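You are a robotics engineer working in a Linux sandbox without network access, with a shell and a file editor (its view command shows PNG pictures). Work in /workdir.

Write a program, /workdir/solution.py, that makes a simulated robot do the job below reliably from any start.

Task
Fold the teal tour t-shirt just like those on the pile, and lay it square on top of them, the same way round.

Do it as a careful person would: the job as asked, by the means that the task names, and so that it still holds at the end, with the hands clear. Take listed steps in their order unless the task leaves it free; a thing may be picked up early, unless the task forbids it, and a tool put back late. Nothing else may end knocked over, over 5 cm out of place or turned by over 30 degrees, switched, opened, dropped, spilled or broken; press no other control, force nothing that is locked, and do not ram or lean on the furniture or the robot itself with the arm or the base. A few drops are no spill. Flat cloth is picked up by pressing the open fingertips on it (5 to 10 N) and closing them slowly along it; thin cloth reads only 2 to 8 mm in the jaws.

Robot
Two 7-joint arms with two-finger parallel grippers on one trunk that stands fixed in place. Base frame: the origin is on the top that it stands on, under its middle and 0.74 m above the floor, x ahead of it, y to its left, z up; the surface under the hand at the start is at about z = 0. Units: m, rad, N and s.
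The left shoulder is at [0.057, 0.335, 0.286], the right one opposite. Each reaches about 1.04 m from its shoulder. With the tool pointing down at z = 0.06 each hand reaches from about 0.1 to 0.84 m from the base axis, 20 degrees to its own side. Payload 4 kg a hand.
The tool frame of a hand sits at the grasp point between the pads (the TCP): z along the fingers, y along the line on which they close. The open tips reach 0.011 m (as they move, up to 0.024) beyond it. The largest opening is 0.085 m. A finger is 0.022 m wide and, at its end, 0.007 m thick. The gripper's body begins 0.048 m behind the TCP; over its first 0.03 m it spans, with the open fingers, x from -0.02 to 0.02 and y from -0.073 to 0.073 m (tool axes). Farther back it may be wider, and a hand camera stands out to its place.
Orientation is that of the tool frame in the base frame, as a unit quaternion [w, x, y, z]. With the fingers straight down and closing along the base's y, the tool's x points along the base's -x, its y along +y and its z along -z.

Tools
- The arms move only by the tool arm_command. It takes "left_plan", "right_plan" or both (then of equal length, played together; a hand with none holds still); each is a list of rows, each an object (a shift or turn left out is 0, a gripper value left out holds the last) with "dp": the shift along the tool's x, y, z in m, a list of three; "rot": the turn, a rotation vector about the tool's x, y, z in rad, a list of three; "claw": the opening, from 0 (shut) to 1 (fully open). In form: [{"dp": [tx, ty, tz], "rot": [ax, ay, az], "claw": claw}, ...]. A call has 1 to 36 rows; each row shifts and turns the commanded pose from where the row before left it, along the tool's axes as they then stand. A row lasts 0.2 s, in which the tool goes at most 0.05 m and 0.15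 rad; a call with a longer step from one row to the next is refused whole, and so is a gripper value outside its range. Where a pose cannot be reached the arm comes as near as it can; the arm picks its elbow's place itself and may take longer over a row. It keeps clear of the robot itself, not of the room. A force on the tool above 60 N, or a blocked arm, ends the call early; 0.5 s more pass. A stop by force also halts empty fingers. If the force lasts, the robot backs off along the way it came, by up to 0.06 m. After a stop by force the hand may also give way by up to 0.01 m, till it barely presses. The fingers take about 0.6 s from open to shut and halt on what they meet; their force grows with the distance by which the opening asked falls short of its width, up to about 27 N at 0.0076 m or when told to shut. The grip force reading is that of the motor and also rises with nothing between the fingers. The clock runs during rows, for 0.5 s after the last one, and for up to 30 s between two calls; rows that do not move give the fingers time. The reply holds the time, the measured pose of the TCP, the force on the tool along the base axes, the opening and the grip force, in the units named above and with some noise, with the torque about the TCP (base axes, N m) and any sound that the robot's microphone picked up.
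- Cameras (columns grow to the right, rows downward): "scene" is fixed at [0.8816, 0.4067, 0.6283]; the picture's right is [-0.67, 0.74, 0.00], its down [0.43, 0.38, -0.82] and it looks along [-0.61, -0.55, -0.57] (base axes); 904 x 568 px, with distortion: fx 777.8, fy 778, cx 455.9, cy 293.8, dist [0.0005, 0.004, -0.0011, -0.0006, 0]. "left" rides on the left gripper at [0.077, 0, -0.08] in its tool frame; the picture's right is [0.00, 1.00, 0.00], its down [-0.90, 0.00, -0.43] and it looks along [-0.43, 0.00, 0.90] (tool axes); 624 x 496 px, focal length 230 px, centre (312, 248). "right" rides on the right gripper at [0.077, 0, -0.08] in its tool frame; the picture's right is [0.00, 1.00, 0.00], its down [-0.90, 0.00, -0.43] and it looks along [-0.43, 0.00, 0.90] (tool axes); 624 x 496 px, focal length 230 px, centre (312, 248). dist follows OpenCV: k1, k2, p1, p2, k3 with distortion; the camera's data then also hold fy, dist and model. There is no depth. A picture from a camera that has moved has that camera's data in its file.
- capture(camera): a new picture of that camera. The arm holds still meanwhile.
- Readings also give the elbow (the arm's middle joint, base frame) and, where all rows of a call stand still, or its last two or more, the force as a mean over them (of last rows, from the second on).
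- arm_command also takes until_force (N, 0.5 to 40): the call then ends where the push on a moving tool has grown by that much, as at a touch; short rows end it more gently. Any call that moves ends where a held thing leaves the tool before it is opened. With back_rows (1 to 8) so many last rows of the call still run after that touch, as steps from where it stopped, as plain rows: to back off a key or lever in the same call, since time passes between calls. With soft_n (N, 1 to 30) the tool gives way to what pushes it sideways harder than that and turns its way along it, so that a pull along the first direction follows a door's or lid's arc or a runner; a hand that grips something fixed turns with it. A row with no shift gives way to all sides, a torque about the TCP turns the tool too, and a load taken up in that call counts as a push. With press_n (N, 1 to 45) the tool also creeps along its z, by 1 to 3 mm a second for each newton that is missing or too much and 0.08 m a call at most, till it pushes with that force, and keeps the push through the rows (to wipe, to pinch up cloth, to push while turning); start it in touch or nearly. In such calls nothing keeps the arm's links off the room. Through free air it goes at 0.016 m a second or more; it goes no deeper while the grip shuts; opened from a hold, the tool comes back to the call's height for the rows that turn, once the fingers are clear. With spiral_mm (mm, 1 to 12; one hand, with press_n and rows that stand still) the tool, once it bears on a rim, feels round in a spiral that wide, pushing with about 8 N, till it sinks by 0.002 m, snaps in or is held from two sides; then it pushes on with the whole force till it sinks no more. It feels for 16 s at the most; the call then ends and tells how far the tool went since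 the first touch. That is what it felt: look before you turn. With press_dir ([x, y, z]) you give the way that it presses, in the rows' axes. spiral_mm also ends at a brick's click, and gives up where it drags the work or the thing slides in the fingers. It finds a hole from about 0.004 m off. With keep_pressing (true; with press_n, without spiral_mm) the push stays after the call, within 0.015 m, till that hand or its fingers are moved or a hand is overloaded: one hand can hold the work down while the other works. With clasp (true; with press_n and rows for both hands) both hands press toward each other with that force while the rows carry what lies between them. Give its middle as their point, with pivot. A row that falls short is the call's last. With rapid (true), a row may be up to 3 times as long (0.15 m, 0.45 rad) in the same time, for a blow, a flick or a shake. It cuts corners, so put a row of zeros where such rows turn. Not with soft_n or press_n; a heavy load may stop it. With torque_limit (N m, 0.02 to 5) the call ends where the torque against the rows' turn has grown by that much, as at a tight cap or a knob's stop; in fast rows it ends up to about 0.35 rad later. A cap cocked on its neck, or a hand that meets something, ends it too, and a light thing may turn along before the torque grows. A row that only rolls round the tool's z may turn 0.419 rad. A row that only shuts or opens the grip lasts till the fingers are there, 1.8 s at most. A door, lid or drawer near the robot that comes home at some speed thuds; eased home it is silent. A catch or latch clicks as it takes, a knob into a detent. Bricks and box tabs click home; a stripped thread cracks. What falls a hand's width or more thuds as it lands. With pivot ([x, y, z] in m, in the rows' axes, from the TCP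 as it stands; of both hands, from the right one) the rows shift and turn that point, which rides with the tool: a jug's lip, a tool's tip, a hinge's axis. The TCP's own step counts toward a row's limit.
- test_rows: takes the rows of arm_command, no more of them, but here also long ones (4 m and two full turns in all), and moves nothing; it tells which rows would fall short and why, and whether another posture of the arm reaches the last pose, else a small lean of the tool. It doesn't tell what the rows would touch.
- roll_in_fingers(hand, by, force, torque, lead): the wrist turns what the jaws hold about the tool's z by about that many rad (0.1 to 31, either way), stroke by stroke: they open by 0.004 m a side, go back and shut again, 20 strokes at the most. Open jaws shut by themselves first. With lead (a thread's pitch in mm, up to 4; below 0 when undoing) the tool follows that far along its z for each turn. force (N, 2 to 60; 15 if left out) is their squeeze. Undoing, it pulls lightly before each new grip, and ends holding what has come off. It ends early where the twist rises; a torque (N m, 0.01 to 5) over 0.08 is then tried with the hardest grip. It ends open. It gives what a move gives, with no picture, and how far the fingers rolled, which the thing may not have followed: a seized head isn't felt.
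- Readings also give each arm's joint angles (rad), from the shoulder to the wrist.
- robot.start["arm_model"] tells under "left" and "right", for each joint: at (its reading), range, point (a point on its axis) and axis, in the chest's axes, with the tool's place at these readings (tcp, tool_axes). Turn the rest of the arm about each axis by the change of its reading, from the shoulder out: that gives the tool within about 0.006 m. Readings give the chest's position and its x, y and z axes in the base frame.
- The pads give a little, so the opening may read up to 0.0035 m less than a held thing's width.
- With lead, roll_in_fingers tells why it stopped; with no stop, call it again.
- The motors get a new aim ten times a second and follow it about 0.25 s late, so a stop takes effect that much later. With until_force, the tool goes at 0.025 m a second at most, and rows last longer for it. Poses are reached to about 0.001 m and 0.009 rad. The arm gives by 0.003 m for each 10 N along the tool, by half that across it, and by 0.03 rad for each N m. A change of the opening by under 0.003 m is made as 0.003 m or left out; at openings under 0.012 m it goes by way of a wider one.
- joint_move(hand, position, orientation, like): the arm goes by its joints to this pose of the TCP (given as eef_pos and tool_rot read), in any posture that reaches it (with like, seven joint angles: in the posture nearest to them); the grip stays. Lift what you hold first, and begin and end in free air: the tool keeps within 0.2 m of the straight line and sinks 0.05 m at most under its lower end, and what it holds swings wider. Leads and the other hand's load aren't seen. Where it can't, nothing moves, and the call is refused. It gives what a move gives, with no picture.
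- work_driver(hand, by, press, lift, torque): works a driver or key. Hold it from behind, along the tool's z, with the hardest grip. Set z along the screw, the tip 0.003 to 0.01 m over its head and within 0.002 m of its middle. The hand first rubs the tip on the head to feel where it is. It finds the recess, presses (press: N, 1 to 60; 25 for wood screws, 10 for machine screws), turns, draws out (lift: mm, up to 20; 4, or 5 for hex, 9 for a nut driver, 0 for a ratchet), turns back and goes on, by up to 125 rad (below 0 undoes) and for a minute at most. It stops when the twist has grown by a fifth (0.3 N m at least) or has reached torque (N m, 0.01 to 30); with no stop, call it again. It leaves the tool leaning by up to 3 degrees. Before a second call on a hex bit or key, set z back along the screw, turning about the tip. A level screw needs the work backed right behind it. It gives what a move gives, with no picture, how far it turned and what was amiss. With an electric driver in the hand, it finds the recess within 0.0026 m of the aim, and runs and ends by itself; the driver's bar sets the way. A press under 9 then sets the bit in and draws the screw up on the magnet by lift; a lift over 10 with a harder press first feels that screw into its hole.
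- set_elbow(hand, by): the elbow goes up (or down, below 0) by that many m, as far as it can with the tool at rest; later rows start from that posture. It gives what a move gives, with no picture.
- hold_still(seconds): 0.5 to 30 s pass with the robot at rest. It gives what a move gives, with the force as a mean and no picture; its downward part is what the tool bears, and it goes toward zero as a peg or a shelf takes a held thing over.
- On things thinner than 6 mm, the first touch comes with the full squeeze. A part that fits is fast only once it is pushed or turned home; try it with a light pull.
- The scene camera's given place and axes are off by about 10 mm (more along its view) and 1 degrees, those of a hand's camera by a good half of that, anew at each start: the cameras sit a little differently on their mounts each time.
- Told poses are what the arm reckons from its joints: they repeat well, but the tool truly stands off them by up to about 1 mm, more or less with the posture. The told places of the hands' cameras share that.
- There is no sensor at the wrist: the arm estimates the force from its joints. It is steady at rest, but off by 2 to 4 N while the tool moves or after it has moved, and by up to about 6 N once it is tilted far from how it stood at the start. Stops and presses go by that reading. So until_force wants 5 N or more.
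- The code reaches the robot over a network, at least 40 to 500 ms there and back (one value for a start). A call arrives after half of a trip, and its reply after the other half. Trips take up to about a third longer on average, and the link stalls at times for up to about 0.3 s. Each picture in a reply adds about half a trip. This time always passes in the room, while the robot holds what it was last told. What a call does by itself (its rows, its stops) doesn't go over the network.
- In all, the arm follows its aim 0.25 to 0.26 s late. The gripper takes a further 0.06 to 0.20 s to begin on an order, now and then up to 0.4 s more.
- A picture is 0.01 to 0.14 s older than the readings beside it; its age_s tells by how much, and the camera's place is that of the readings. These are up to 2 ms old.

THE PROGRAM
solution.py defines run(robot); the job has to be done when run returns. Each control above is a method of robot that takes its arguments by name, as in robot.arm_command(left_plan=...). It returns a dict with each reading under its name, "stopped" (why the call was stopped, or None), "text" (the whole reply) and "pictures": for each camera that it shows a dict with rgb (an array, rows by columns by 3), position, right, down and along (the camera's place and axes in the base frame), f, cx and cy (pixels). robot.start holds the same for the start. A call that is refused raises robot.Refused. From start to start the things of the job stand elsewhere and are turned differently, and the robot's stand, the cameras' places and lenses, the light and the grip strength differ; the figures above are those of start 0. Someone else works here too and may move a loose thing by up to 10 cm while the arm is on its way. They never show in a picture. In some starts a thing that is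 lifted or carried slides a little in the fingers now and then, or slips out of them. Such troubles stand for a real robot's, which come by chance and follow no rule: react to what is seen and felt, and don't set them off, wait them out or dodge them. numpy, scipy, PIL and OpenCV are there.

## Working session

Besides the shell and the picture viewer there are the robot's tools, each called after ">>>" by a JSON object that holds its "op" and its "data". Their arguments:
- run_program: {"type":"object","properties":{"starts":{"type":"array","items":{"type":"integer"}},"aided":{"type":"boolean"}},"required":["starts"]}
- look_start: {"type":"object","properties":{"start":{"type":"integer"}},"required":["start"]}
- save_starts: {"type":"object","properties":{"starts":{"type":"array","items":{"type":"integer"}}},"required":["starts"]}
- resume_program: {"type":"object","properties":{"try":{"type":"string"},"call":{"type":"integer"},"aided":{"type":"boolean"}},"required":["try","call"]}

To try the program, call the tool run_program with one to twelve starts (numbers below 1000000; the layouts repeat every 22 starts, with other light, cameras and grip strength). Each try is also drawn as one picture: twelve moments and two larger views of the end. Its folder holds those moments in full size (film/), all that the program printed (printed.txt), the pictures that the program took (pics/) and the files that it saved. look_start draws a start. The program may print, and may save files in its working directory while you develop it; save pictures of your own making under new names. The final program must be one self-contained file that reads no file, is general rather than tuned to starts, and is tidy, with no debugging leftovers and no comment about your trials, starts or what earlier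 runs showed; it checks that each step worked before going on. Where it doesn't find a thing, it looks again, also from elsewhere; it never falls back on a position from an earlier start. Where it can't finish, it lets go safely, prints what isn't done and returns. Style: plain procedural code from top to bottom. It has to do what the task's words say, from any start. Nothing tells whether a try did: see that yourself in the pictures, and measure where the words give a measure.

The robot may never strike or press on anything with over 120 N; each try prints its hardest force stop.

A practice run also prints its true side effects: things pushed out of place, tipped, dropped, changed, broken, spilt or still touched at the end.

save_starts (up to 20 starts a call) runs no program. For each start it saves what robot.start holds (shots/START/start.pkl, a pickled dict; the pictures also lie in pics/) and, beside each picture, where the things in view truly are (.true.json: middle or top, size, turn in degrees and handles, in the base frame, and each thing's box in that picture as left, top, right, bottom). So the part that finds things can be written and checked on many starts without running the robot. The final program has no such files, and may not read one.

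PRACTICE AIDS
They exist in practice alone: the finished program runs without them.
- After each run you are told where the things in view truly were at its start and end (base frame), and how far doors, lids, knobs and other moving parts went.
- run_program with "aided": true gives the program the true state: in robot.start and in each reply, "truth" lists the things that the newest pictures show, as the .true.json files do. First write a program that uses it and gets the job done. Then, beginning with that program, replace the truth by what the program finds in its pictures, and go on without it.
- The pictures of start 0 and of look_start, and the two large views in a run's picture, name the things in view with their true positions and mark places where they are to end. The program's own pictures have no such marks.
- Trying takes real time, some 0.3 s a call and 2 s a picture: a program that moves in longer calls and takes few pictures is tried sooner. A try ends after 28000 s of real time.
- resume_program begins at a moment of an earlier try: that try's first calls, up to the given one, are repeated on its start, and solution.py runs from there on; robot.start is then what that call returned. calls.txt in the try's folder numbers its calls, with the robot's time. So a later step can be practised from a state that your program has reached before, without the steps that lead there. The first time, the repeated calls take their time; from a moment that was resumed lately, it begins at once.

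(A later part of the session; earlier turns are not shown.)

```bash
cd /workdir; ls; ls dev; wc -l src/*.py; ls runs | tail -20
```

```text
__pycache__
dev
old
pics
runs
shots
solution.py
src
start0
build.sh
cal.pkl
cal.py
chk.py
col.py
col_t.py
colr.py
e1.py
e2.py
e3.py
e4.py
e5.py
e6.py
e7.py
fit.py
fit2.py
half_t.py
kin.py
lay.py
lay_t.py
lib0.py
lib1.py
lib2.py
lib3.py
m1.py
m2.py
m3.py
m4.py
m5.py
mock5.py
mock6.py
mock7.py
mockrun.py
moves.py
ortho.py
plan_h.py
plan_s.py
plan_t.py
res.py
see_t.py
see_u.py
sh_t.py
sheet.py
states.py
stk.py
story.py
tab.py
tab2.py
tail.py
tops.py
v1.py
v2.py
vis3.py
world.pkl
x15.py
x16.py
x17.py
x18.py
x19.py
x20.py
zoom.py
  110 src/a_base.py
  235 src/b_move.py
  257 src/c_see.py
  126 src/d_plan.py
  361 src/e_steps.py
 1089 total
018_start88
018_start89
018_start91
018_start92
018_start94
018_start95
018_start98
019_start103
020_start110
020_start111
020_start112
020_start115
020_start118
020_start121
020_start123
020_start124
020_start125
020_start127
020_start128
020_start130
```

```bash
cd /workdir; cat src/a_base.py src/b_move.py
```

```text
"""Fold a crumpled t-shirt and lay it on the pile of folded ones.

1. Survey: calibrate the hand cameras, find the table's edges and the pile.
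2. Spread: hang the shirt from a corner, take the end that hangs lowest with the
   other hand and lay it down between both, until the collar lies open.
3. Halve: lift it by the shoulders and lay it down with the hem folded under.
4. Stack: lift it along one side's fold line and lay it on the pile so that both
   sides fold under.

Places on the shirt are (u, v): u across from the middle, v down from the collar.
A frame is (middle of the collar, direction from the collar to the hem).
"""
import itertools

import cv2
import numpy as np
from scipy import ndimage as ndi
from scipy.optimize import least_squares
from scipy.spatial.transform import Rotation

HANDS = ("left", "right")
SIDES = (1, -1)
SIDE = {"left": 1, "right": -1}
OTHER = {"left": "right", "right": "left"}
BASE = {"left": np.array([0.06, 0.33]), "right": np.array([0.06, -0.33])}
MAST = np.zeros(2)
SHOULDER_Z, UPPER_ARM, FOREARM, HAND = 0.286, 0.4208, 0.3143, 0.334
ARM_REACH = 1.05
TIP = 0.024                     # from the TCP to the ends of the shut fingers
JAW = 0.085
BODY = np.array([[x, y, -0.07] for x in (-0.02, 0.02) for y in (-0.06, 0.06)]   # from the fingertips, tool axes
                + [[x, y, -0.04] for x in (-0.015, 0.015) for y in (-0.05, 0.05)]
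                + [[0.105, y, -0.1] for y in (-0.025, 0.025)]
                + [[0.05 * np.cos(a), 0.05 * np.sin(a), z] for a in np.arange(8) * np.pi / 4 for z in (-0.14, -0.33)])

SHIRT_LENGTH = 0.665
FOLDED = np.array([0.275, 0.35])    # first guess at the width and length of a folded shirt
COLLAR_U = 0.077
SHOULDER_SLOPE = 0.47
SUN_V = 0.172                   # middle of the round print
HOLD_U, HOLD_V = 0.2, 0.08      # where the shoulders are held
LOOP = 0.026                    # cloth used up by the bend of a fold
HALVE_TOLERANCE, COLLAR_TOLERANCE = 0.014, 0.004
SKEW = 0.06                     # by how much the halved shirt hangs askew, per metre
WIDE_PINCH, HEM_BITE = 0.06, 0.025
ATTEMPTS, TIME_LIMIT = 15, 1400

RES = 0.0025
CORNER = np.array([-0.2, -1.0])
GRID = np.stack(np.meshgrid(np.arange(-0.2, 1.1, RES), np.arange(-1.0, 0.75, RES), indexing="ij"), -1)

S = {}                          # the robot, its last reply and what has been found


class Mishap(Exception):
    """A step did not work; the shirt has to be put down and looked at again."""


# ---------------------------------------------------------------- geometry

def turn(v):
    return Rotation.from_rotvec(v).as_matrix()


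def norm(v):
    return np.linalg.norm(v, axis=-1)


def unit(v):
    return v / np.maximum(norm(v), 1e-9)[..., None]


def perp(v):
    return np.stack([-v[..., 1], v[..., 0]], -1)


def dot(a, b):
    return (a * b).sum(-1)


def angle(v):
    return np.arctan2(v[..., 1], v[..., 0])


def heading(a):
    return np.stack([np.cos(a), np.sin(a)], -1)


def wrap(a, period=2 * np.pi):
    return (a + period / 2) % period - period / 2


def eased(n):
    u = np.arange(1, n + 1) / n
    return u - np.sin(2 * np.pi * u) / (2 * np.pi)


def place(frame, u, v):
    return frame[0] + u * perp(frame[1]) + v * frame[1]


def within(frame, p):
    return dot(p - frame[0], perp(frame[1])), dot(p - frame[0], frame[1])


def off_segment(a, b, p):
    t = np.clip(dot(p - a, b - a) / np.maximum(dot(b - a, b - a), 1e-9), 0, 1)
    return norm(a + t[..., None] * (b - a) - p)


# ---------------------------------------------------------------- moving

def pose(hand):
    """Place of the fingertips, and the tool's axes."""
    w, x, y, z = S["reply"][hand + "_tool_rot"]
    axes = Rotation.from_quat([x, y, z, w]).as_matrix()
    return np.array(S["reply"][hand + "_eef_pos"], float) + TIP * axes[:, 2], axes


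def tip(hand):
    return pose(hand)[0]


def gap(hand):
    return S["reply"][hand + "_finger_gap"]


def holding(hand):
    return 0.0012 < gap(hand) < 0.025


def azimuth(hand, p):
    return angle(p[:2] - BASE[hand])


def twist_in(hand, p, axes):
    """How far a tool with these axes is turned about its own z, from the plane of its arm."""
    return wrap(angle(axes[:2, 0] + axes[2, 0] / (1 - axes[2, 2]) * axes[:2, 2]) - azimuth(hand, p))


def twist_of(hand):
    return twist_in(hand, *pose(hand))


def ground(p, clear=0.012):
    """Height of what lies under p, with the pile taken as wider by clear."""
    return S["top"] * np.clip(1 - (off_pile(p[..., :2]) - clear) / 0.015, 0, 1) if "pile" in S else 0 * p[..., 0]


def aim(hand, p, twist, lean=0.0):
    """Tool axes at p: as near to the given outward lean as the arm allows."""
    a, t = azimuth(hand, p), np.linspace(-0.6, 1.7, 461)
    out, up = norm(p[:2] - BASE[hand]) - HAND * np.sin(t), p[2] + HAND * np.cos(t) - SHOULDER_Z
    span = np.hypot(out, up)
    bend = np.arccos(np.clip((FOREARM ** 2 + span ** 2 - UPPER_ARM ** 2) / (2 * FOREARM * span), -1, 1))
    wrist = np.arctan2(up, out) - bend + np.pi / 2 - t
    strain = np.maximum([span - 0.705, 0.27 - span, 0.5 * (0.14 - out), 0.2 * (wrist - 1.9)], 0).sum(0)
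    lean = t[(0.02 * abs(t - lean) + strain).argmin()]
    return turn(-lean * np.r_[perp(heading(a)), 0]) @ turn([0, 0, a + twist]) @ np.diag([1.0, -1.0, -1.0])


def sunk(p, axes):
    """How deep the gripper's body would be in the table or the pile."""
    body = p + BODY @ axes.T
    return max(0.0, (ground(body) + 0.006 - body[:, 2]).max())


def goal(hand, p, twist, opening=None, lean=0.0):
    """The pose nearest to p that is in reach and clear of the table and the pile."""
    out = p[:2] - BASE[hand]
    far = np.sqrt(ARM_REACH ** 2 - (p[2] - SHOULDER_Z) ** 2)
    near = np.interp(p[2], [0.3, 0.45, 0.62, 0.8], [0.15, 0.19, 0.22, 0.28])
    p = np.r_[BASE[hand] + unit(out) * np.clip(norm(out), near, far), p[2]]
    p[2] = max(p[2], ground(p, 0.028) + 0.012)
    axes = aim(hand, p, np.clip(twist, -2.8, 2.8), lean)
    return p + [0, 0, sunk(p, axes)], axes, opening


def shifted(hand, by, opening=None):
    p, axes = pose(hand)
    return p + by, axes, opening


def move(legs, step=0.13, **options):
    """Go through legs, each a dict of hand: (fingertips, axes, opening), in rows of at most step."""
    hands = [h for h in HANDS if any(h in leg for leg in legs)]
    rapid, empty = step > 0.045, all(gap(h) > 0.07 for h in hands)
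    now, plans = {h: pose(h) for h in hands}, {h: [] for h in hands}
    for leg in legs:
        ends = {h: leg.get(h, (*now[h], None)) for h in hands}
        spins = {h: Rotation.from_matrix(now[h][1].T @ ends[h][1]).as_rotvec() for h in hands}
        rows = 1 + int(max(max(norm(ends[h][0] - now[h][0]) / step, norm(spins[h]) / (0.4 if rapid else 0.14))
                           for h in hands))
        for h in hands:
            axes = now[h][1]
            for _ in range(rows):
                turned = axes @ turn(spins[h] / rows)
                shift = axes.T @ ((ends[h][0] - now[h][0]) / rows - TIP * (turned - axes)[:, 2])
                row = {"dp": shift.tolist(), "rot": (spins[h] / rows).tolist()}
                if ends[h][2] is not None:
                    row["claw"] = float(ends[h][2] / JAW)
                plans[h].append(row)
                axes = turned
            now[h] = ends[h][0], axes
    if rapid:
        options["rapid"] = True
    for i in range(0, len(plans[hands[0]]), 36):
        S["reply"] = S["robot"].arm_command(**{h + "_plan": plans[h][i:i + 36] for h in hands}, **options)
        stopped = S["reply"]["stopped"]
        if stopped and "left the tool" in stopped and empty:    # open fingers came off what they had touched
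            return move([leg for leg in legs if leg][-1:], step)
        if stopped and ("left the tool" in stopped or "until_force" not in options):
            raise Mishap(stopped)


def posture(hand, p, axes):
    """Joint angles, roughly, that reach this pose with the elbow up."""
    wrist = p - HAND * axes[:, 2] - np.r_[BASE[hand], SHOULDER_Z]
    a, span = angle(wrist), np.clip(norm(wrist), 0.25, 0.73)
    shoulder = (np.arctan2(norm(wrist[:2]), wrist[2])
                - np.arccos((UPPER_ARM ** 2 + span ** 2 - FOREARM ** 2) / (2 * UPPER_ARM * span)))
    elbow = np.pi - np.arccos((UPPER_ARM ** 2 + FOREARM ** 2 - span ** 2) / (2 * UPPER_ARM * FOREARM))
    lean = np.arctan2(axes[:2, 2] @ heading(a), -axes[2, 2])
    return [float(q) for q in (-SIDE[hand] * a, shoulder, 0, elbow, 0, np.pi - shoulder - elbow - lean,
                               -SIDE[hand] * twist_in(hand, p, axes))]


def travel(goals):
    """Bring empty hands to their goals through free air."""
    low = {h: goal(h, np.r_[tip(h)[:2], S["top"] + 0.13], twist_of(h)) for h in goals if tip(h)[2] < S["top"] + 0.09}
    if low:
        move([low])
    todo = sorted(goals, key=lambda h: -norm(goals[h][0] - tip(OTHER[h])))
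    for hand in todo * 2:
        p, axes = goals[hand][:2]
        if hand not in todo:
            continue
        x, y, z, w = Rotation.from_matrix(axes).as_quat().tolist()
        try:
            S["reply"] = S["robot"].joint_move(hand=hand, position=(p - TIP * axes[:, 2]).tolist(),
                                               orientation=[w, x, y, z], like=posture(hand, p, axes))
        except S["robot"].Refused:
            continue
        if S["reply"]["stopped"]:
            raise Mishap(S["reply"]["stopped"])
        todo = [h for h in todo if h != hand]
    if todo:
        move([{h: goals[h] for h in todo}])


def parked(hand):
    return goal(hand, np.array([0.25, SIDE[hand] * 0.66, 0.45]), np.clip(twist_of(hand), -1.5, 1.5), JAW)


def grip_pose(hand, spot, closing, later=0.0, beside=None):
    """Pose in which both fingertips touch the cloth at spot and close about along closing. The tool is
    to be turned by later afterwards; the other hand may be at work beside it."""
    options = []
    for twist in np.arange(-2.6, 2.61, 0.04):
        axes = aim(hand, spot, twist)
        p = spot + [0, 0, 0.02 * abs(axes[2, 1]) + 0.008 * abs(axes[2, 0])]
        cost = (abs(wrap(angle(axes[:, 1]) - angle(closing), np.pi)) + 6 * abs(axes[2, 1]) + 80 * sunk(p, axes)
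                + 0.03 * abs(twist + later / 2) + 2 * max(0, abs(twist + later) - 2.6))
        if beside is not None:
            cost += 3 * max(0, 0.16 - norm(spot[:2] + 0.08 * axes[:2, 0] - beside[:2]))
        options.append((cost, p, axes))
    return min(options, key=lambda option: option[0])[1:]


def pinch(poses, opening=0.04, least=0.0018):
    """Press the open fingertips on the cloth and close them along it, till each hand holds at least so much."""
    def at(hand, width, up, wiggle=0.0):
        p, axes = poses[hand]
        short = 0.057 - np.sqrt(0.057 ** 2 - (width / 2 - 0.0063) ** 2)     # open fingers end short of shut ones
        return p + short * axes[:, 2] + [0, 0, up], axes @ turn([0, 0, wiggle]), width

    hands = list(poses)
    travel({h: at(h, opening, S["top"] + 0.09) for h in hands})
    move([{h: at(h, opening, S["top"] + 0.015) for h in hands}], 0.04)
    for deeper in (0.0, 0.0015, 0.003):
        down = [{h: at(h, opening, up) for h in hands} for up in (0.012, 0.012, 0.006, -deeper)]
        shut = [{h: at(h, opening * (1 - i / 7), 0.001 * i / 7 - deeper, 0.015 * (-1) ** i) for h in hands}
                for i in range(1, 8)]
        move(down + shut + [{}], 0.012)
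        hands = [h for h in hands if gap(h) < least]
        if not hands:
            return
        opening += 0.007
        move([{h: shifted(h, [0, 0, 0.002], opening) for h in hands}, {}], 0.012)
    raise Mishap("the fingers caught too little cloth")


def let_go(hands, away=np.zeros(2)):
    move([{h: shifted(h, [0, 0, 0.002], 0.04) for h in hands}, {h: shifted(h, [0, 0, 0.004]) for h in hands}, {},
          {h: shifted(h, np.r_[away, 0.05]) for h in hands}, {h: shifted(h, np.r_[away, 0.09], JAW) for h in hands}], 0.03)


def open_hands():
    shut = [h for h in HANDS if gap(h) < 0.9 * JAW]
    if shut:
        move([{h: shifted(h, [0, 0, 0.003], JAW) for h in shut}, {}, {}], 0.03)


def line():
    """Middle (x, y, z), direction from right to left and length of the line between the hands."""
    left, right = tip("left"), tip("right")
    return np.r_[(left + right) / 2, np.pi / 2 + wrap(angle(left - right) - np.pi / 2), norm(left - right)]


def sweep(lines, step=0.13):
    """Take the line between the hands through these; the tools turn with it."""
    turned = line()[3]
    yaw = {h: twist_of(h) + azimuth(h, tip(h)) - turned for h in HANDS}
    legs = []
    for x, y, z, a, width in lines:
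        ends = {h: np.r_[[x, y] + SIDE[h] * width / 2 * heading(a), z] for h in HANDS}
        for h in HANDS * 2:     # where one hand falls short, the other must not pull away from it
            ends[h] = goal(h, ends[h], 0)[0]
            between = ends[OTHER[h]] - ends[h]
            ends[OTHER[h]] = ends[h] + unit(between) * min(norm(between), width)
        legs.append({h: goal(h, ends[h], yaw[h] + a - azimuth(h, ends[h])) for h in HANDS})
    move(legs, step)
    if not all(holding(h) for h in HANDS):
        raise Mishap("the cloth slipped out of the fingers")


def glide(end):
    """Take the line there so gently that the cloth hardly swings."""
    start = line()
    way = norm((end - start)[:3]) + abs(end - start)[3] * end[4] / 2
    sweep([start + (end - start) * share for share in eased(4 + int(way / 0.055))])


def lay(end, outward, track, drift=np.zeros(2), slew=0.0):
    """Carry the cloth to the start of the track, a list of (distance outward, height) from the line end,
    and follow it. For each metre of height the line keeps aside by drift and turned by slew."""
    track = np.array(track, float)
    travelled = np.r_[0, np.cumsum(norm(np.diff(track, axis=0)))]
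    marks = np.concatenate([[0]] + [np.linspace(a, b, 2 + int((b - a) / 0.042))[1:] for a, b in zip(travelled, travelled[1:])])
    lines = [end + np.r_[out * outward + up * drift, up, up * slew, 0]
             for out, up in zip(np.interp(marks, travelled, track[:, 0]), np.interp(marks, travelled, track[:, 1]))]
    glide(np.r_[lines[0][:2], max(lines[0][2] + 0.03, line()[2] - 0.05), lines[0][3:]])
    sweep(lines, 0.06)
```

```bash
cd /workdir; cat src/c_see.py src/d_plan.py
```

```text
# ---------------------------------------------------------------- seeing

def capture(hand):
    return hand, S["robot"].capture(camera=hand)["pictures"][hand]


def camera(view, mounts):
    """Place and axes of the view's camera, corrected for how it sits on its mount."""
    hand, picture = view
    axes = np.stack([picture["right"], picture["down"], picture["along"]], 1)
    return picture["position"] + axes @ mounts[hand][:3], axes @ turn(mounts[hand][3:])


def features(picture):
    grey = cv2.createCLAHE(3, (6, 6)).apply(cv2.cvtColor(picture["rgb"], cv2.COLOR_RGB2GRAY))
    no_fingers = np.full(grey.shape, 255, np.uint8)
    no_fingers[int(picture["cy"]) + 40:] = 0
    points, looks = cv2.SIFT_create(1500, contrastThreshold=0.02, enable_precise_upscale=True).detectAndCompute(grey, no_fingers)
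    rays = (np.reshape([p.pt for p in points], (-1, 2)) - [picture["cx"] - 0.5, picture["cy"] - 0.5]) / picture["f"]
    return np.c_[rays, np.ones(len(rays))], looks


def calibrate(views):
    """The errors of the two camera mounts that make the views agree with each other."""
    found, pairs = [features(picture) for _, picture in views], []
    for i, j in itertools.combinations(range(len(views)), 2):
        if min(len(found[i][0]), len(found[j][0])) > 3 and norm(np.subtract(views[i][1]["position"], views[j][1]["position"])) > 0.05:
            same = np.array([(a.queryIdx, a.trainIdx) for a, b in cv2.BFMatcher().knnMatch(found[i][1], found[j][1], 2)
                             if a.distance < 0.75 * b.distance])
            if len(same) > 3:
                pairs.append((i, j, found[i][0][same[:, 0]], found[j][0][same[:, 1]]))

    def pixels_off(x):
        cameras, off = [camera(view, {"left": x[:6], "right": x[6:]}) for view in views], []
        for i, j, a, b in pairs:
            (p, first), (q, second) = cameras[i], cameras[j]
            across_a, across_b = np.cross(q - p, a @ first.T), np.cross(b @ second.T, q - p)
            off.append(views[i][1]["f"] * dot(across_a, b @ second.T)
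                       / np.hypot(norm((across_a @ second)[:, :2]), norm((across_b @ first)[:, :2])))
        return off

    x, likely = np.zeros(12), np.tile([0.005] * 3 + [0.01] * 3, 2)
    for gate, scale in ((14, 3), (4, 1), (1.5, 0.4)):
        pairs = [(i, j, a[abs(off) < gate], b[abs(off) < gate]) for (i, j, a, b), off in zip(pairs, pixels_off(x))]
        x = least_squares(lambda x: np.concatenate(pixels_off(x) + [0.5 * x / likely]), x,
                          x_scale=likely, loss="cauchy", f_scale=scale).x
    return {"left": x[:6], "right": x[6:]}


def from_above(view, z, grid=GRID):
    """The view's colours at the points of a level grid."""
    (origin, axes), picture = camera(view, S["mounts"]), view[1]
    rays = (grid - origin[:2]) @ axes[:2] + (z - origin[2]) * axes[2]
    pixels = rays[..., :2] / np.maximum(rays[..., 2:], 1e-3) * picture["f"] + [picture["cx"] - 0.5, picture["cy"] - 0.5]
    image = cv2.remap(picture["rgb"], np.clip(pixels, -9, 2000).astype(np.float32), None, cv2.INTER_LINEAR)
    return cv2.GaussianBlur(image.astype(np.float32), (0, 0), 0.7) + 1


def tints(image, table):
    """Logarithms of red, green and blue, measured against the wood within the mask table."""
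    wood = image[table & (image[..., 0] > 1.25 * image[..., 2]) & (image[..., 0] > 60)]
    if len(wood) < 100:
        raise Mishap("the table is not in view")
    return np.moveaxis(np.log(image / np.median(wood[::5], 0)), -1, 0)


def materials(image, table):
    """Masks of the cloth, with its print, and of bare wood."""
    r, g, b = tints(image, table)
    teal = ndi.binary_opening((r - g < -0.42) & (r - b < -0.7) & (g > -1.9))
    teal |= ndi.binary_dilation(teal, iterations=2) & (r - b < -0.4) & (r - g < -0.22)
    gold = (g - b > 0.2) & (r - b > 0.2) & (g > -0.15) & ndi.binary_dilation(teal, iterations=14)
    cloth = solid(teal | gold)
    return cloth, (abs(r - b) < 0.4) & (abs(r - g) < 0.2) & (g > -1.1) & ~cloth


def solid(mask):
    mask = ndi.binary_opening(mask)
    return ndi.binary_fill_holes(mask | ndi.binary_closing(mask, iterations=3))


def contour(mask):
    outlines = cv2.findContours(mask.astype(np.uint8), cv2.RETR_EXTERNAL, cv2.CHAIN_APPROX_NONE)[0]
    return max(outlines, key=len)[:, 0, ::-1] * RES + CORNER


def field(values):
    return lambda p: ndi.map_coordinates(values, np.moveaxis((p - CORNER) / RES, -1, 0), order=1, mode="nearest")


def distance_to(mask):
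    """A function that tells how far points lie outside the mask (below 0: inside)."""
    outside, inside = [cv2.distanceTransform(m.astype(np.uint8), cv2.DIST_L2, cv2.DIST_MASK_PRECISE) for m in (~mask, mask)]
    return field(cv2.GaussianBlur(outside - inside - 0.5 * np.sign(outside - inside), (0, 0), 0.8) * RES)


def find_table(views):
    """Outward normals and offsets of the table's four edges."""
    grid = np.stack(np.meshgrid(np.arange(-0.95, 1.25, 0.005), np.arange(-1.3, 1.1, 0.005), indexing="ij"), -1)
    votes, ahead = 0, norm(grid - [0.2, -0.1]) < 0.2
    for view in views:
        image = from_above(view, 0.0, grid)
        r, g, b = tints(image, ahead)
        votes = votes + ((abs(r - g) < 0.12) & (abs(g - b) < 0.2) & (g > -0.45) | materials(image, ahead)[0])
    slope = np.stack(np.gradient(cv2.GaussianBlur(votes.astype(np.float32), (0, 0), 1)), -1)
    points, slope = grid[norm(slope) > 0.05], slope[norm(slope) > 0.05]
    tables = []
    for a in np.radians(np.arange(0, 90, 0.5)):
        normals = heading(a + np.arange(4) * np.pi / 2)
        edges = np.array([np.histogram(points @ n, 260, (0.1, 1.4), weights=-slope @ n)[0] for n in normals])
        tables.append((edges.max(1).sum(), normals, 0.1025 + 0.005 * edges.argmax(1)))
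    return max(tables, key=lambda table: table[0])[1:]


def ink_in(image, mask):
    """How fully each point of the cloth is printed, from 0 to 1."""
    inner = ndi.binary_erosion(mask, iterations=3)
    if not inner.any():
        return np.zeros(mask.shape)
    plain, full = np.percentile(image[inner, 0], [50, 99.5])
    return np.clip((image[..., 0] - 1.5 * plain) / max(full - 1.5 * plain, 10), 0, 1) * inner * (image[..., 0] > 0.9 * image[..., 2])


def find_prints(ink):
    """The frames of the shirts whose print shows: a sun, with lettering below it."""
    disc = np.hypot(*np.mgrid[-12:13, -12:13]) <= 11
    fill, frames = cv2.filter2D(ink, -1, disc / disc.sum()), []
    points, weights = GRID[ink > 0.1], ink[ink > 0.1]
    while fill.max() > 0.6:
        sun = GRID[np.unravel_index(fill.argmax(), fill.shape)]
        fill[norm(GRID - sun) < 0.12] = 0
        for _ in range(3):
            sun = points[(norm(points - sun) < 0.034) & (weights > 0.5)].mean(0)
        letters = (norm(points - sun) > 0.04) & (norm(points - sun) < 0.135)
        offsets, strength = points[letters] - sun, weights[letters]
        if strength.sum() > 40:
            rough = angle(strength @ offsets)
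            rows = [(np.sum(ndi.gaussian_filter1d(np.histogram(offsets @ heading(a), 140, (0, 0.14), weights=strength)[0], 2) ** 2), a)
                    for a in rough + np.radians(np.arange(-10, 10.1, 0.5))]
            down = heading((rough + max(rows)[1]) / 2)
            frames.append((sun - SUN_V * down, down))
    return frames


def top_edge(u):
    """How far the neck or the shoulder lies below the collar's tips."""
    return np.where(abs(u) < COLLAR_U, 0.021 * (1 - (abs(u) / COLLAR_U) ** 2.6), (abs(u) - COLLAR_U) * np.tan(SHOULDER_SLOPE))


def folded_outline(frame, width, length):
    u, v = np.linspace(-1, 1, 15)[:, None] * (width / 2 - 0.015), np.linspace(0.05, length - 0.015, 18)[:, None]
    return np.vstack([place(frame, u, top_edge(u)), place(frame, u, length), place(frame, width / 2, v), place(frame, -width / 2, v)])


def find_pile(view, near=None):
    """Frame, width and length of the folded shirt whose outline fits best round a print, or None."""
    image = from_above(view, S["top"])
    mask = materials(image, S["inside"] > 0.03)[0] & (S["inside"] > -0.15)
    distance, fits = distance_to(mask), []
    size, weight = ([S["width"], S["length"]], 1.0) if "planned" in S else (FOLDED, 0.03)

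    def misfit(x, printed):
        frame = x[:2], heading(x[2])
        known = np.r_[weight * (x[3:] - size), within(frame, printed[0]) - np.array([0, 0.01]), 0.1 * wrap(x[2] - angle(printed[1]))]
        return np.r_[distance(folded_outline(frame, x[3], x[4])), np.tile(known, 8)]

    for frame in find_prints(ink_in(image, mask)):
        if near is None or norm(place(frame, 0, SUN_V) - place(near, 0, SUN_V)) < 0.14:
            x = np.r_[frame[0], angle(frame[1]), size]
            for scale in (0.01, 0.003):
                x = least_squares(misfit, x, args=[frame], loss="cauchy", f_scale=scale, x_scale=[1, 1, 5, 1, 1], max_nfev=30).x
            fits.append((np.median(abs(misfit(x, frame)[:-40])), (x[:2], heading(x[2])), x[3], x[4]))
    best = min(fits, key=lambda fit: fit[0], default=(1,))
    return best[1:] if best[0] < 0.006 else None


def pile_height(above, views):
    """The height at which the other views show the pile's print where the view from above does."""
    origin, sun = camera(above, S["mounts"])[0], place(S["pile"], 0, SUN_V + 0.03)
    patch = np.stack(np.meshgrid(*[np.arange(-0.09, 0.09, RES)] * 2, indexing="ij"), -1)

    def agreement(z):
        grid = origin[:2] + (sun + patch - origin[:2]) * (origin[2] - z) / (origin[2] - S["top"])
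        reds = [np.maximum(image[..., 0] - image[..., 2], 0).ravel() for image in (from_above(v, z, grid) for v in [above] + views)]
        return sum(max(0, unit(reds[0]) @ unit(red)) ** 8 for red in reds[1:])

    return max(np.arange(0.01, 0.14, 0.001), key=agreement)


def hidden_by_pile(view):
    """Mask of what the pile covers in this view."""
    origin = camera(view, S["mounts"])[0]
    foot = folded_outline(S["pile"], S["width"], S["length"])
    corners = np.vstack([foot, origin[:2] + (foot - origin[:2]) * origin[2] / (origin[2] - S["top"])])
    mask = np.zeros(GRID.shape[:2], np.uint8)
    cv2.fillConvexPoly(mask, cv2.convexHull(np.int32((corners - CORNER)[:, ::-1] / RES + 0.5)), 1)
    return cv2.dilate(mask, cv2.getStructuringElement(cv2.MORPH_ELLIPSE, (13, 13))) > 0


def find_shirt(views, z):
    """What the views show of the shirt beside the pile, or None."""
    images, hidden = [from_above(view, z) for view in views], [hidden_by_pile(view) for view in views]
    cloth, wood = np.swapaxes([materials(image, S["inside"] > 0.03) for image in images], 0, 1)
    cloth = (cloth & ~np.array(hidden)).any(0) & ~wood.any(0) & (S["inside"] > -0.01) & (GRID[..., 0] > -0.1)
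    parts, count = ndi.label(ndi.binary_opening(cloth))
    sizes = np.bincount(parts[ndi.binary_erosion(cloth, iterations=4)], minlength=count + 2)[1:]
    if sizes.max() * RES ** 2 < 0.001:
        return None
    mask = solid(parts == 1 + sizes.argmax())
    return {"mask": mask, "points": GRID[mask], "outline": contour(mask), "hidden": np.all(hidden, 0),
            "inks": [ink_in(image, mask & ~covered) for image, covered in zip(images, hidden)]}


def print_frame(shirt):
    frames = [frame for ink in shirt["inks"] for frame in find_prints(ink)[:1]]
    return (np.mean([f[0] for f in frames], 0), unit(np.sum([f[1] for f in frames], 0))) if frames else None


def find_collar(shirt, near=None):
    """Fit the neck and both shoulder lines to the shirt's outline, anywhere or near a frame. Gives the
    misfit and (x, y, direction, slope of the shoulder at +u, of that at -u, scale of the neck)."""
    distance, outline = distance_to(shirt["mask"]), shirt["outline"]
    neck, run = np.linspace(-0.07, 0.07, 15)[:, None], np.arange(0.008, 0.14, 0.012)[:, None]
    weights = np.r_[np.full(15, 1.5), np.tile(np.linspace(1, 0.5, len(run)), 2)]

    def misfit(x):
        frame, scale = (x[:, None, :2], heading(x[:, None, 2])), x[:, 5, None, None]
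        edge = [place(frame, neck * scale, top_edge(neck))]
        for side, slope in ((1, x[:, 3, None, None]), (-1, x[:, 4, None, None])):
            edge.append(place(frame, side * (COLLAR_U * scale + run * np.cos(slope)), run * np.sin(slope)))
        chest = distance(place(frame, np.array([[-0.05], [0], [0.05]]), 0.07))
        return np.c_[distance(np.concatenate(edge, 1)) * weights, np.maximum(chest + 0.03, 0),
                     0.02 * (x[:, 3:5] - SHOULDER_SLOPE), 0.08 * (x[:, 5] - 1)]

    guesses = []
    for steps in range(46, 74, 4):
        ahead = np.roll(outline, steps, 0)
        for side in (1, -1):
            x = np.c_[(outline + ahead) / 2, angle(outline - ahead) + side * np.pi / 2,
                      np.tile([SHOULDER_SLOPE, SHOULDER_SLOPE, 1], (len(outline), 1))]
            guesses.append(x[abs(norm(outline - ahead) - 2 * COLLAR_U) < 0.012])
    guesses = np.vstack(guesses)
    guesses = guesses[room(guesses[:, :2]) > 0.025]
    if near:
        guesses = np.r_[near[0], angle(near[1]), SHOULDER_SLOPE, SHOULDER_SLOPE, 1][None]
    if not len(guesses):
        return 1.0, None
    cost, fits = (np.minimum(abs(misfit(guesses)), 0.012) ** 2).sum(1), []
    for _ in range(4):
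        x = guesses[cost.argmin()]
        cost[norm(guesses[:, :2] - x[:2]) < 0.03] = np.inf
        fit = least_squares(lambda x: misfit(x[None])[0], x, loss="soft_l1", f_scale=0.004,
                            x_scale=[1, 1, 10, 10, 10, 10], max_nfev=25)
        fits.append((np.sqrt(np.mean(fit.fun ** 2)), fit.x))
    return min(fits, key=lambda fit: fit[0])


# ---------------------------------------------------------------- where there is room

def on_table(p):
    normals, offsets = S["table"]
    return (offsets - p @ normals.T).min(-1)


def off_pile(p):
    u, v = within(S["pile"], p)
    q = np.stack([abs(u) - S["width"] / 2, abs(v - S["length"] / 2) - S["length"] / 2], -1)
    return norm(np.maximum(q, 0)) + np.minimum(q.max(-1), 0)


def off_robot(p):
    posts = np.min([norm(p - c) for c in (MAST, *BASE.values())], 0) - 0.05
    return np.minimum(posts, p[..., 0] + 0.02)


def room(p):
    return np.minimum(np.minimum(on_table(p), off_pile(p)), off_robot(p))


def reach(hand, p, near=0.17, far=0.71):
    """Margin by which a hand can work at p."""
    base, r = BASE[hand], norm(p - BASE[hand])
    wrist = base + unit(p - base) * np.maximum(r, 0.27)[..., None]
    return np.min([r - near, far - r, p[..., 0] - 0.02, norm(p - MAST) - 0.14, off_segment(base, wrist, MAST) - 0.12,
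                   off_segment(base, p, BASE[OTHER[hand]]) - 0.17], 0)


def apart(left, right):
    """Margin by which the two arms stay clear of each other."""
    a, b = BASE["left"], BASE["right"]
    crossed = ((dot(perp(left - a), right - a) * dot(perp(left - a), b - a) < 0)
               & (dot(perp(right - b), left - b) * dot(perp(right - b), a - b) < 0))
    return np.minimum(off_segment(a, left, right), off_segment(b, right, left)) - 0.15 - crossed


def both(left, right, near=0.17, far=0.71):
    return np.min([reach("left", left, near, far), reach("right", right, near, far), apart(left, right)], 0)


def best_site(margins_of):
    """The frame whose margins (a list of arrays, in metres) are best, and about the least of them."""
    def score(x):
        margins = np.array(margins_of((x[:, :2], heading(x[:, 2]))))
        return -0.012 * np.log(np.exp(np.minimum(-margins / 0.012, 200)).sum(0))

    def lattice(*axes):
        return np.stack(np.meshgrid(*axes), -1).reshape(-1, 3)

    x = lattice(np.arange(0.0, 0.85, 0.035), np.arange(-0.65, 0.65, 0.035), np.radians(np.arange(0, 360, 10)))
    x = x[on_table(x[:, :2]) > -0.1]
    steps = np.linspace(-1, 1, 7)
    x = (x[score(x).argsort()[-5:], None] + lattice(0.025 * steps, 0.025 * steps, 0.12 * steps)).reshape(-1, 3)
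    s = score(x)
    return (x[s.argmax(), :2], heading(x[s.argmax(), 2])), s.max()


def hang_site(hand):
    """Where the low end of a shirt hung from this hand is laid, and the way the hand then goes."""
    def margins(f):
        ends = [place(f, u, v) for u, v in ((0, 0), (0.08, 0.08), (-0.08, 0.08), (0, 0.16))]
        pairs = [{hand: place(f, 0, 0.44), OTHER[hand]: p} for p in ends]
        return ([room(p) - 0.05 for p in ends] + [reach(OTHER[hand], p) for p in ends]
                + [apart(p["left"], p["right"]) - 0.05 for p in pairs]
                + [reach(hand, place(f, 0, -0.24), 0.33, 0.88), reach(hand, f[0], 0.33, 0.9), reach(hand, place(f, 0, 0.2), 0.26, 0.9),
                   reach(hand, place(f, 0, 0.44), 0.22, 0.9), on_table(place(f, 0, 0.3)) - 0.06,
                   on_table(place(f, 0, 0.44)) - 0.02, on_table(place(f, 0, -0.24)) - 0.02, off_robot(place(f, 0, 0.33)) - 0.1])
    return best_site(margins)


def side_margin(side):
    """Below 0 by as much as the site for halving is tighter on this side than it has to be."""
    return min(0, S["halve"][side][1] - min(0, max(margin for _, margin in S["halve"].values())))


def spread_site(hand, sleeve):
    """Where a shirt comes to lie face up, if this hand holds the sleeve on the side sleeve of u and the other
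    one the opposite hem corner. The frame starts between the hands and points to where the cloth lies."""
    def margins(f):
        def at(x, y):       # x from the held sleeve towards the held hem corner
            return place(f, sleeve * (x - 0.365), y)

        def pair(y):
            return (at(0, y), at(0.73, y))[::SIDE[hand]]

        shoulders = (at(0.05, 0.13), at(0.32, 0.39))
        holds = [both(*shoulders[::way]) + min(0, side_margin(way * sleeve) + 0.005) for way in SIDES]
        return ([room(at(*p)) - 0.02 for p in ((0.03, 0.14), (0.09, 0.27), (0.2, 0.37), (0.33, 0.41))]
                + [np.maximum(*holds), both(*pair(0), far=0.97), both(*pair(0.15), far=0.95), both(*pair(0.42), far=0.95) + 0.03,
                   on_table(at(0.02, 0)), on_table(at(0.3, 0)) - 0.03, on_table(at(0.55, 0)), on_table(at(0.73, 0)) + 0.07,
                   on_table(at(0.5, 0.43)) + 0.06, off_robot(at(0.5, 0.43)) + 0.06, off_robot(at(0.45, 0.3)),
                   off_robot(at(0.55, 0.08)), off_pile(at(0.03, 0.03)) + 0.02, off_pile(at(0.3, 0.15)) + 0.04,
                   0.07 + 0.3 * np.minimum(off_pile(at(0.5, 0.41)), 0.1), 0.12 + 0.15 * np.minimum(off_pile(at(0.6, 0.1)), 0.1)])
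    return best_site(margins)


def shortfall():
    """How far the pile has to come along u, so that the left arm reaches over its far corner."""
    far = BASE["left"] - place(S["pile"], -S["width"] / 2, S["length"] - 0.03)
    return (norm(far) - ARM_REACH + 0.01) / (unit(far) @ perp(S["pile"][1])) if norm(far) > ARM_REACH + 0.02 else 0.0


def halve_site(side):
    """Where the shirt is folded in half, if the left hand holds the shoulder at u = side * HOLD_U."""
    half, length, fetched = S["width"] / 2, S["length"], shortfall() * perp(S["pile"][1])

    def free(p):
        return np.minimum(room(p), off_pile(p - fetched))

    def margins(f):
        def pair(v):
            return place(f, side * HOLD_U, v), place(f, -side * HOLD_U, v)

        foot, neck = place(f, half, length - 0.02), place(f, half, 0.09)
        flaps = [place(f, u, v) for u in (0.23, -0.23) for v in (0.08, 0.22, length)]
        return ([both(foot, neck), free(foot) - 0.04, free(neck) - 0.04, both(*pair(HOLD_V - 0.12), 0.2, 0.9) + 0.02,
                 both(*pair(HOLD_V), far=0.9), both(*pair(0.24), far=0.95), both(*pair(length + 0.04), 0.18, 0.95)]
                + [off_pile(p) - 0.025 for p in pair(HOLD_V)]
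                + [free(place(f, u, v)) for u in (half, 0, -half) for v in (0.02, 0.18, length)]
                + [np.min([on_table(p) + 0.08, off_pile(p - fetched) + (0.01 if fetched.any() else 0.06), off_robot(p) + 0.01], 0)
                   for p in flaps])
    return best_site(margins)
```

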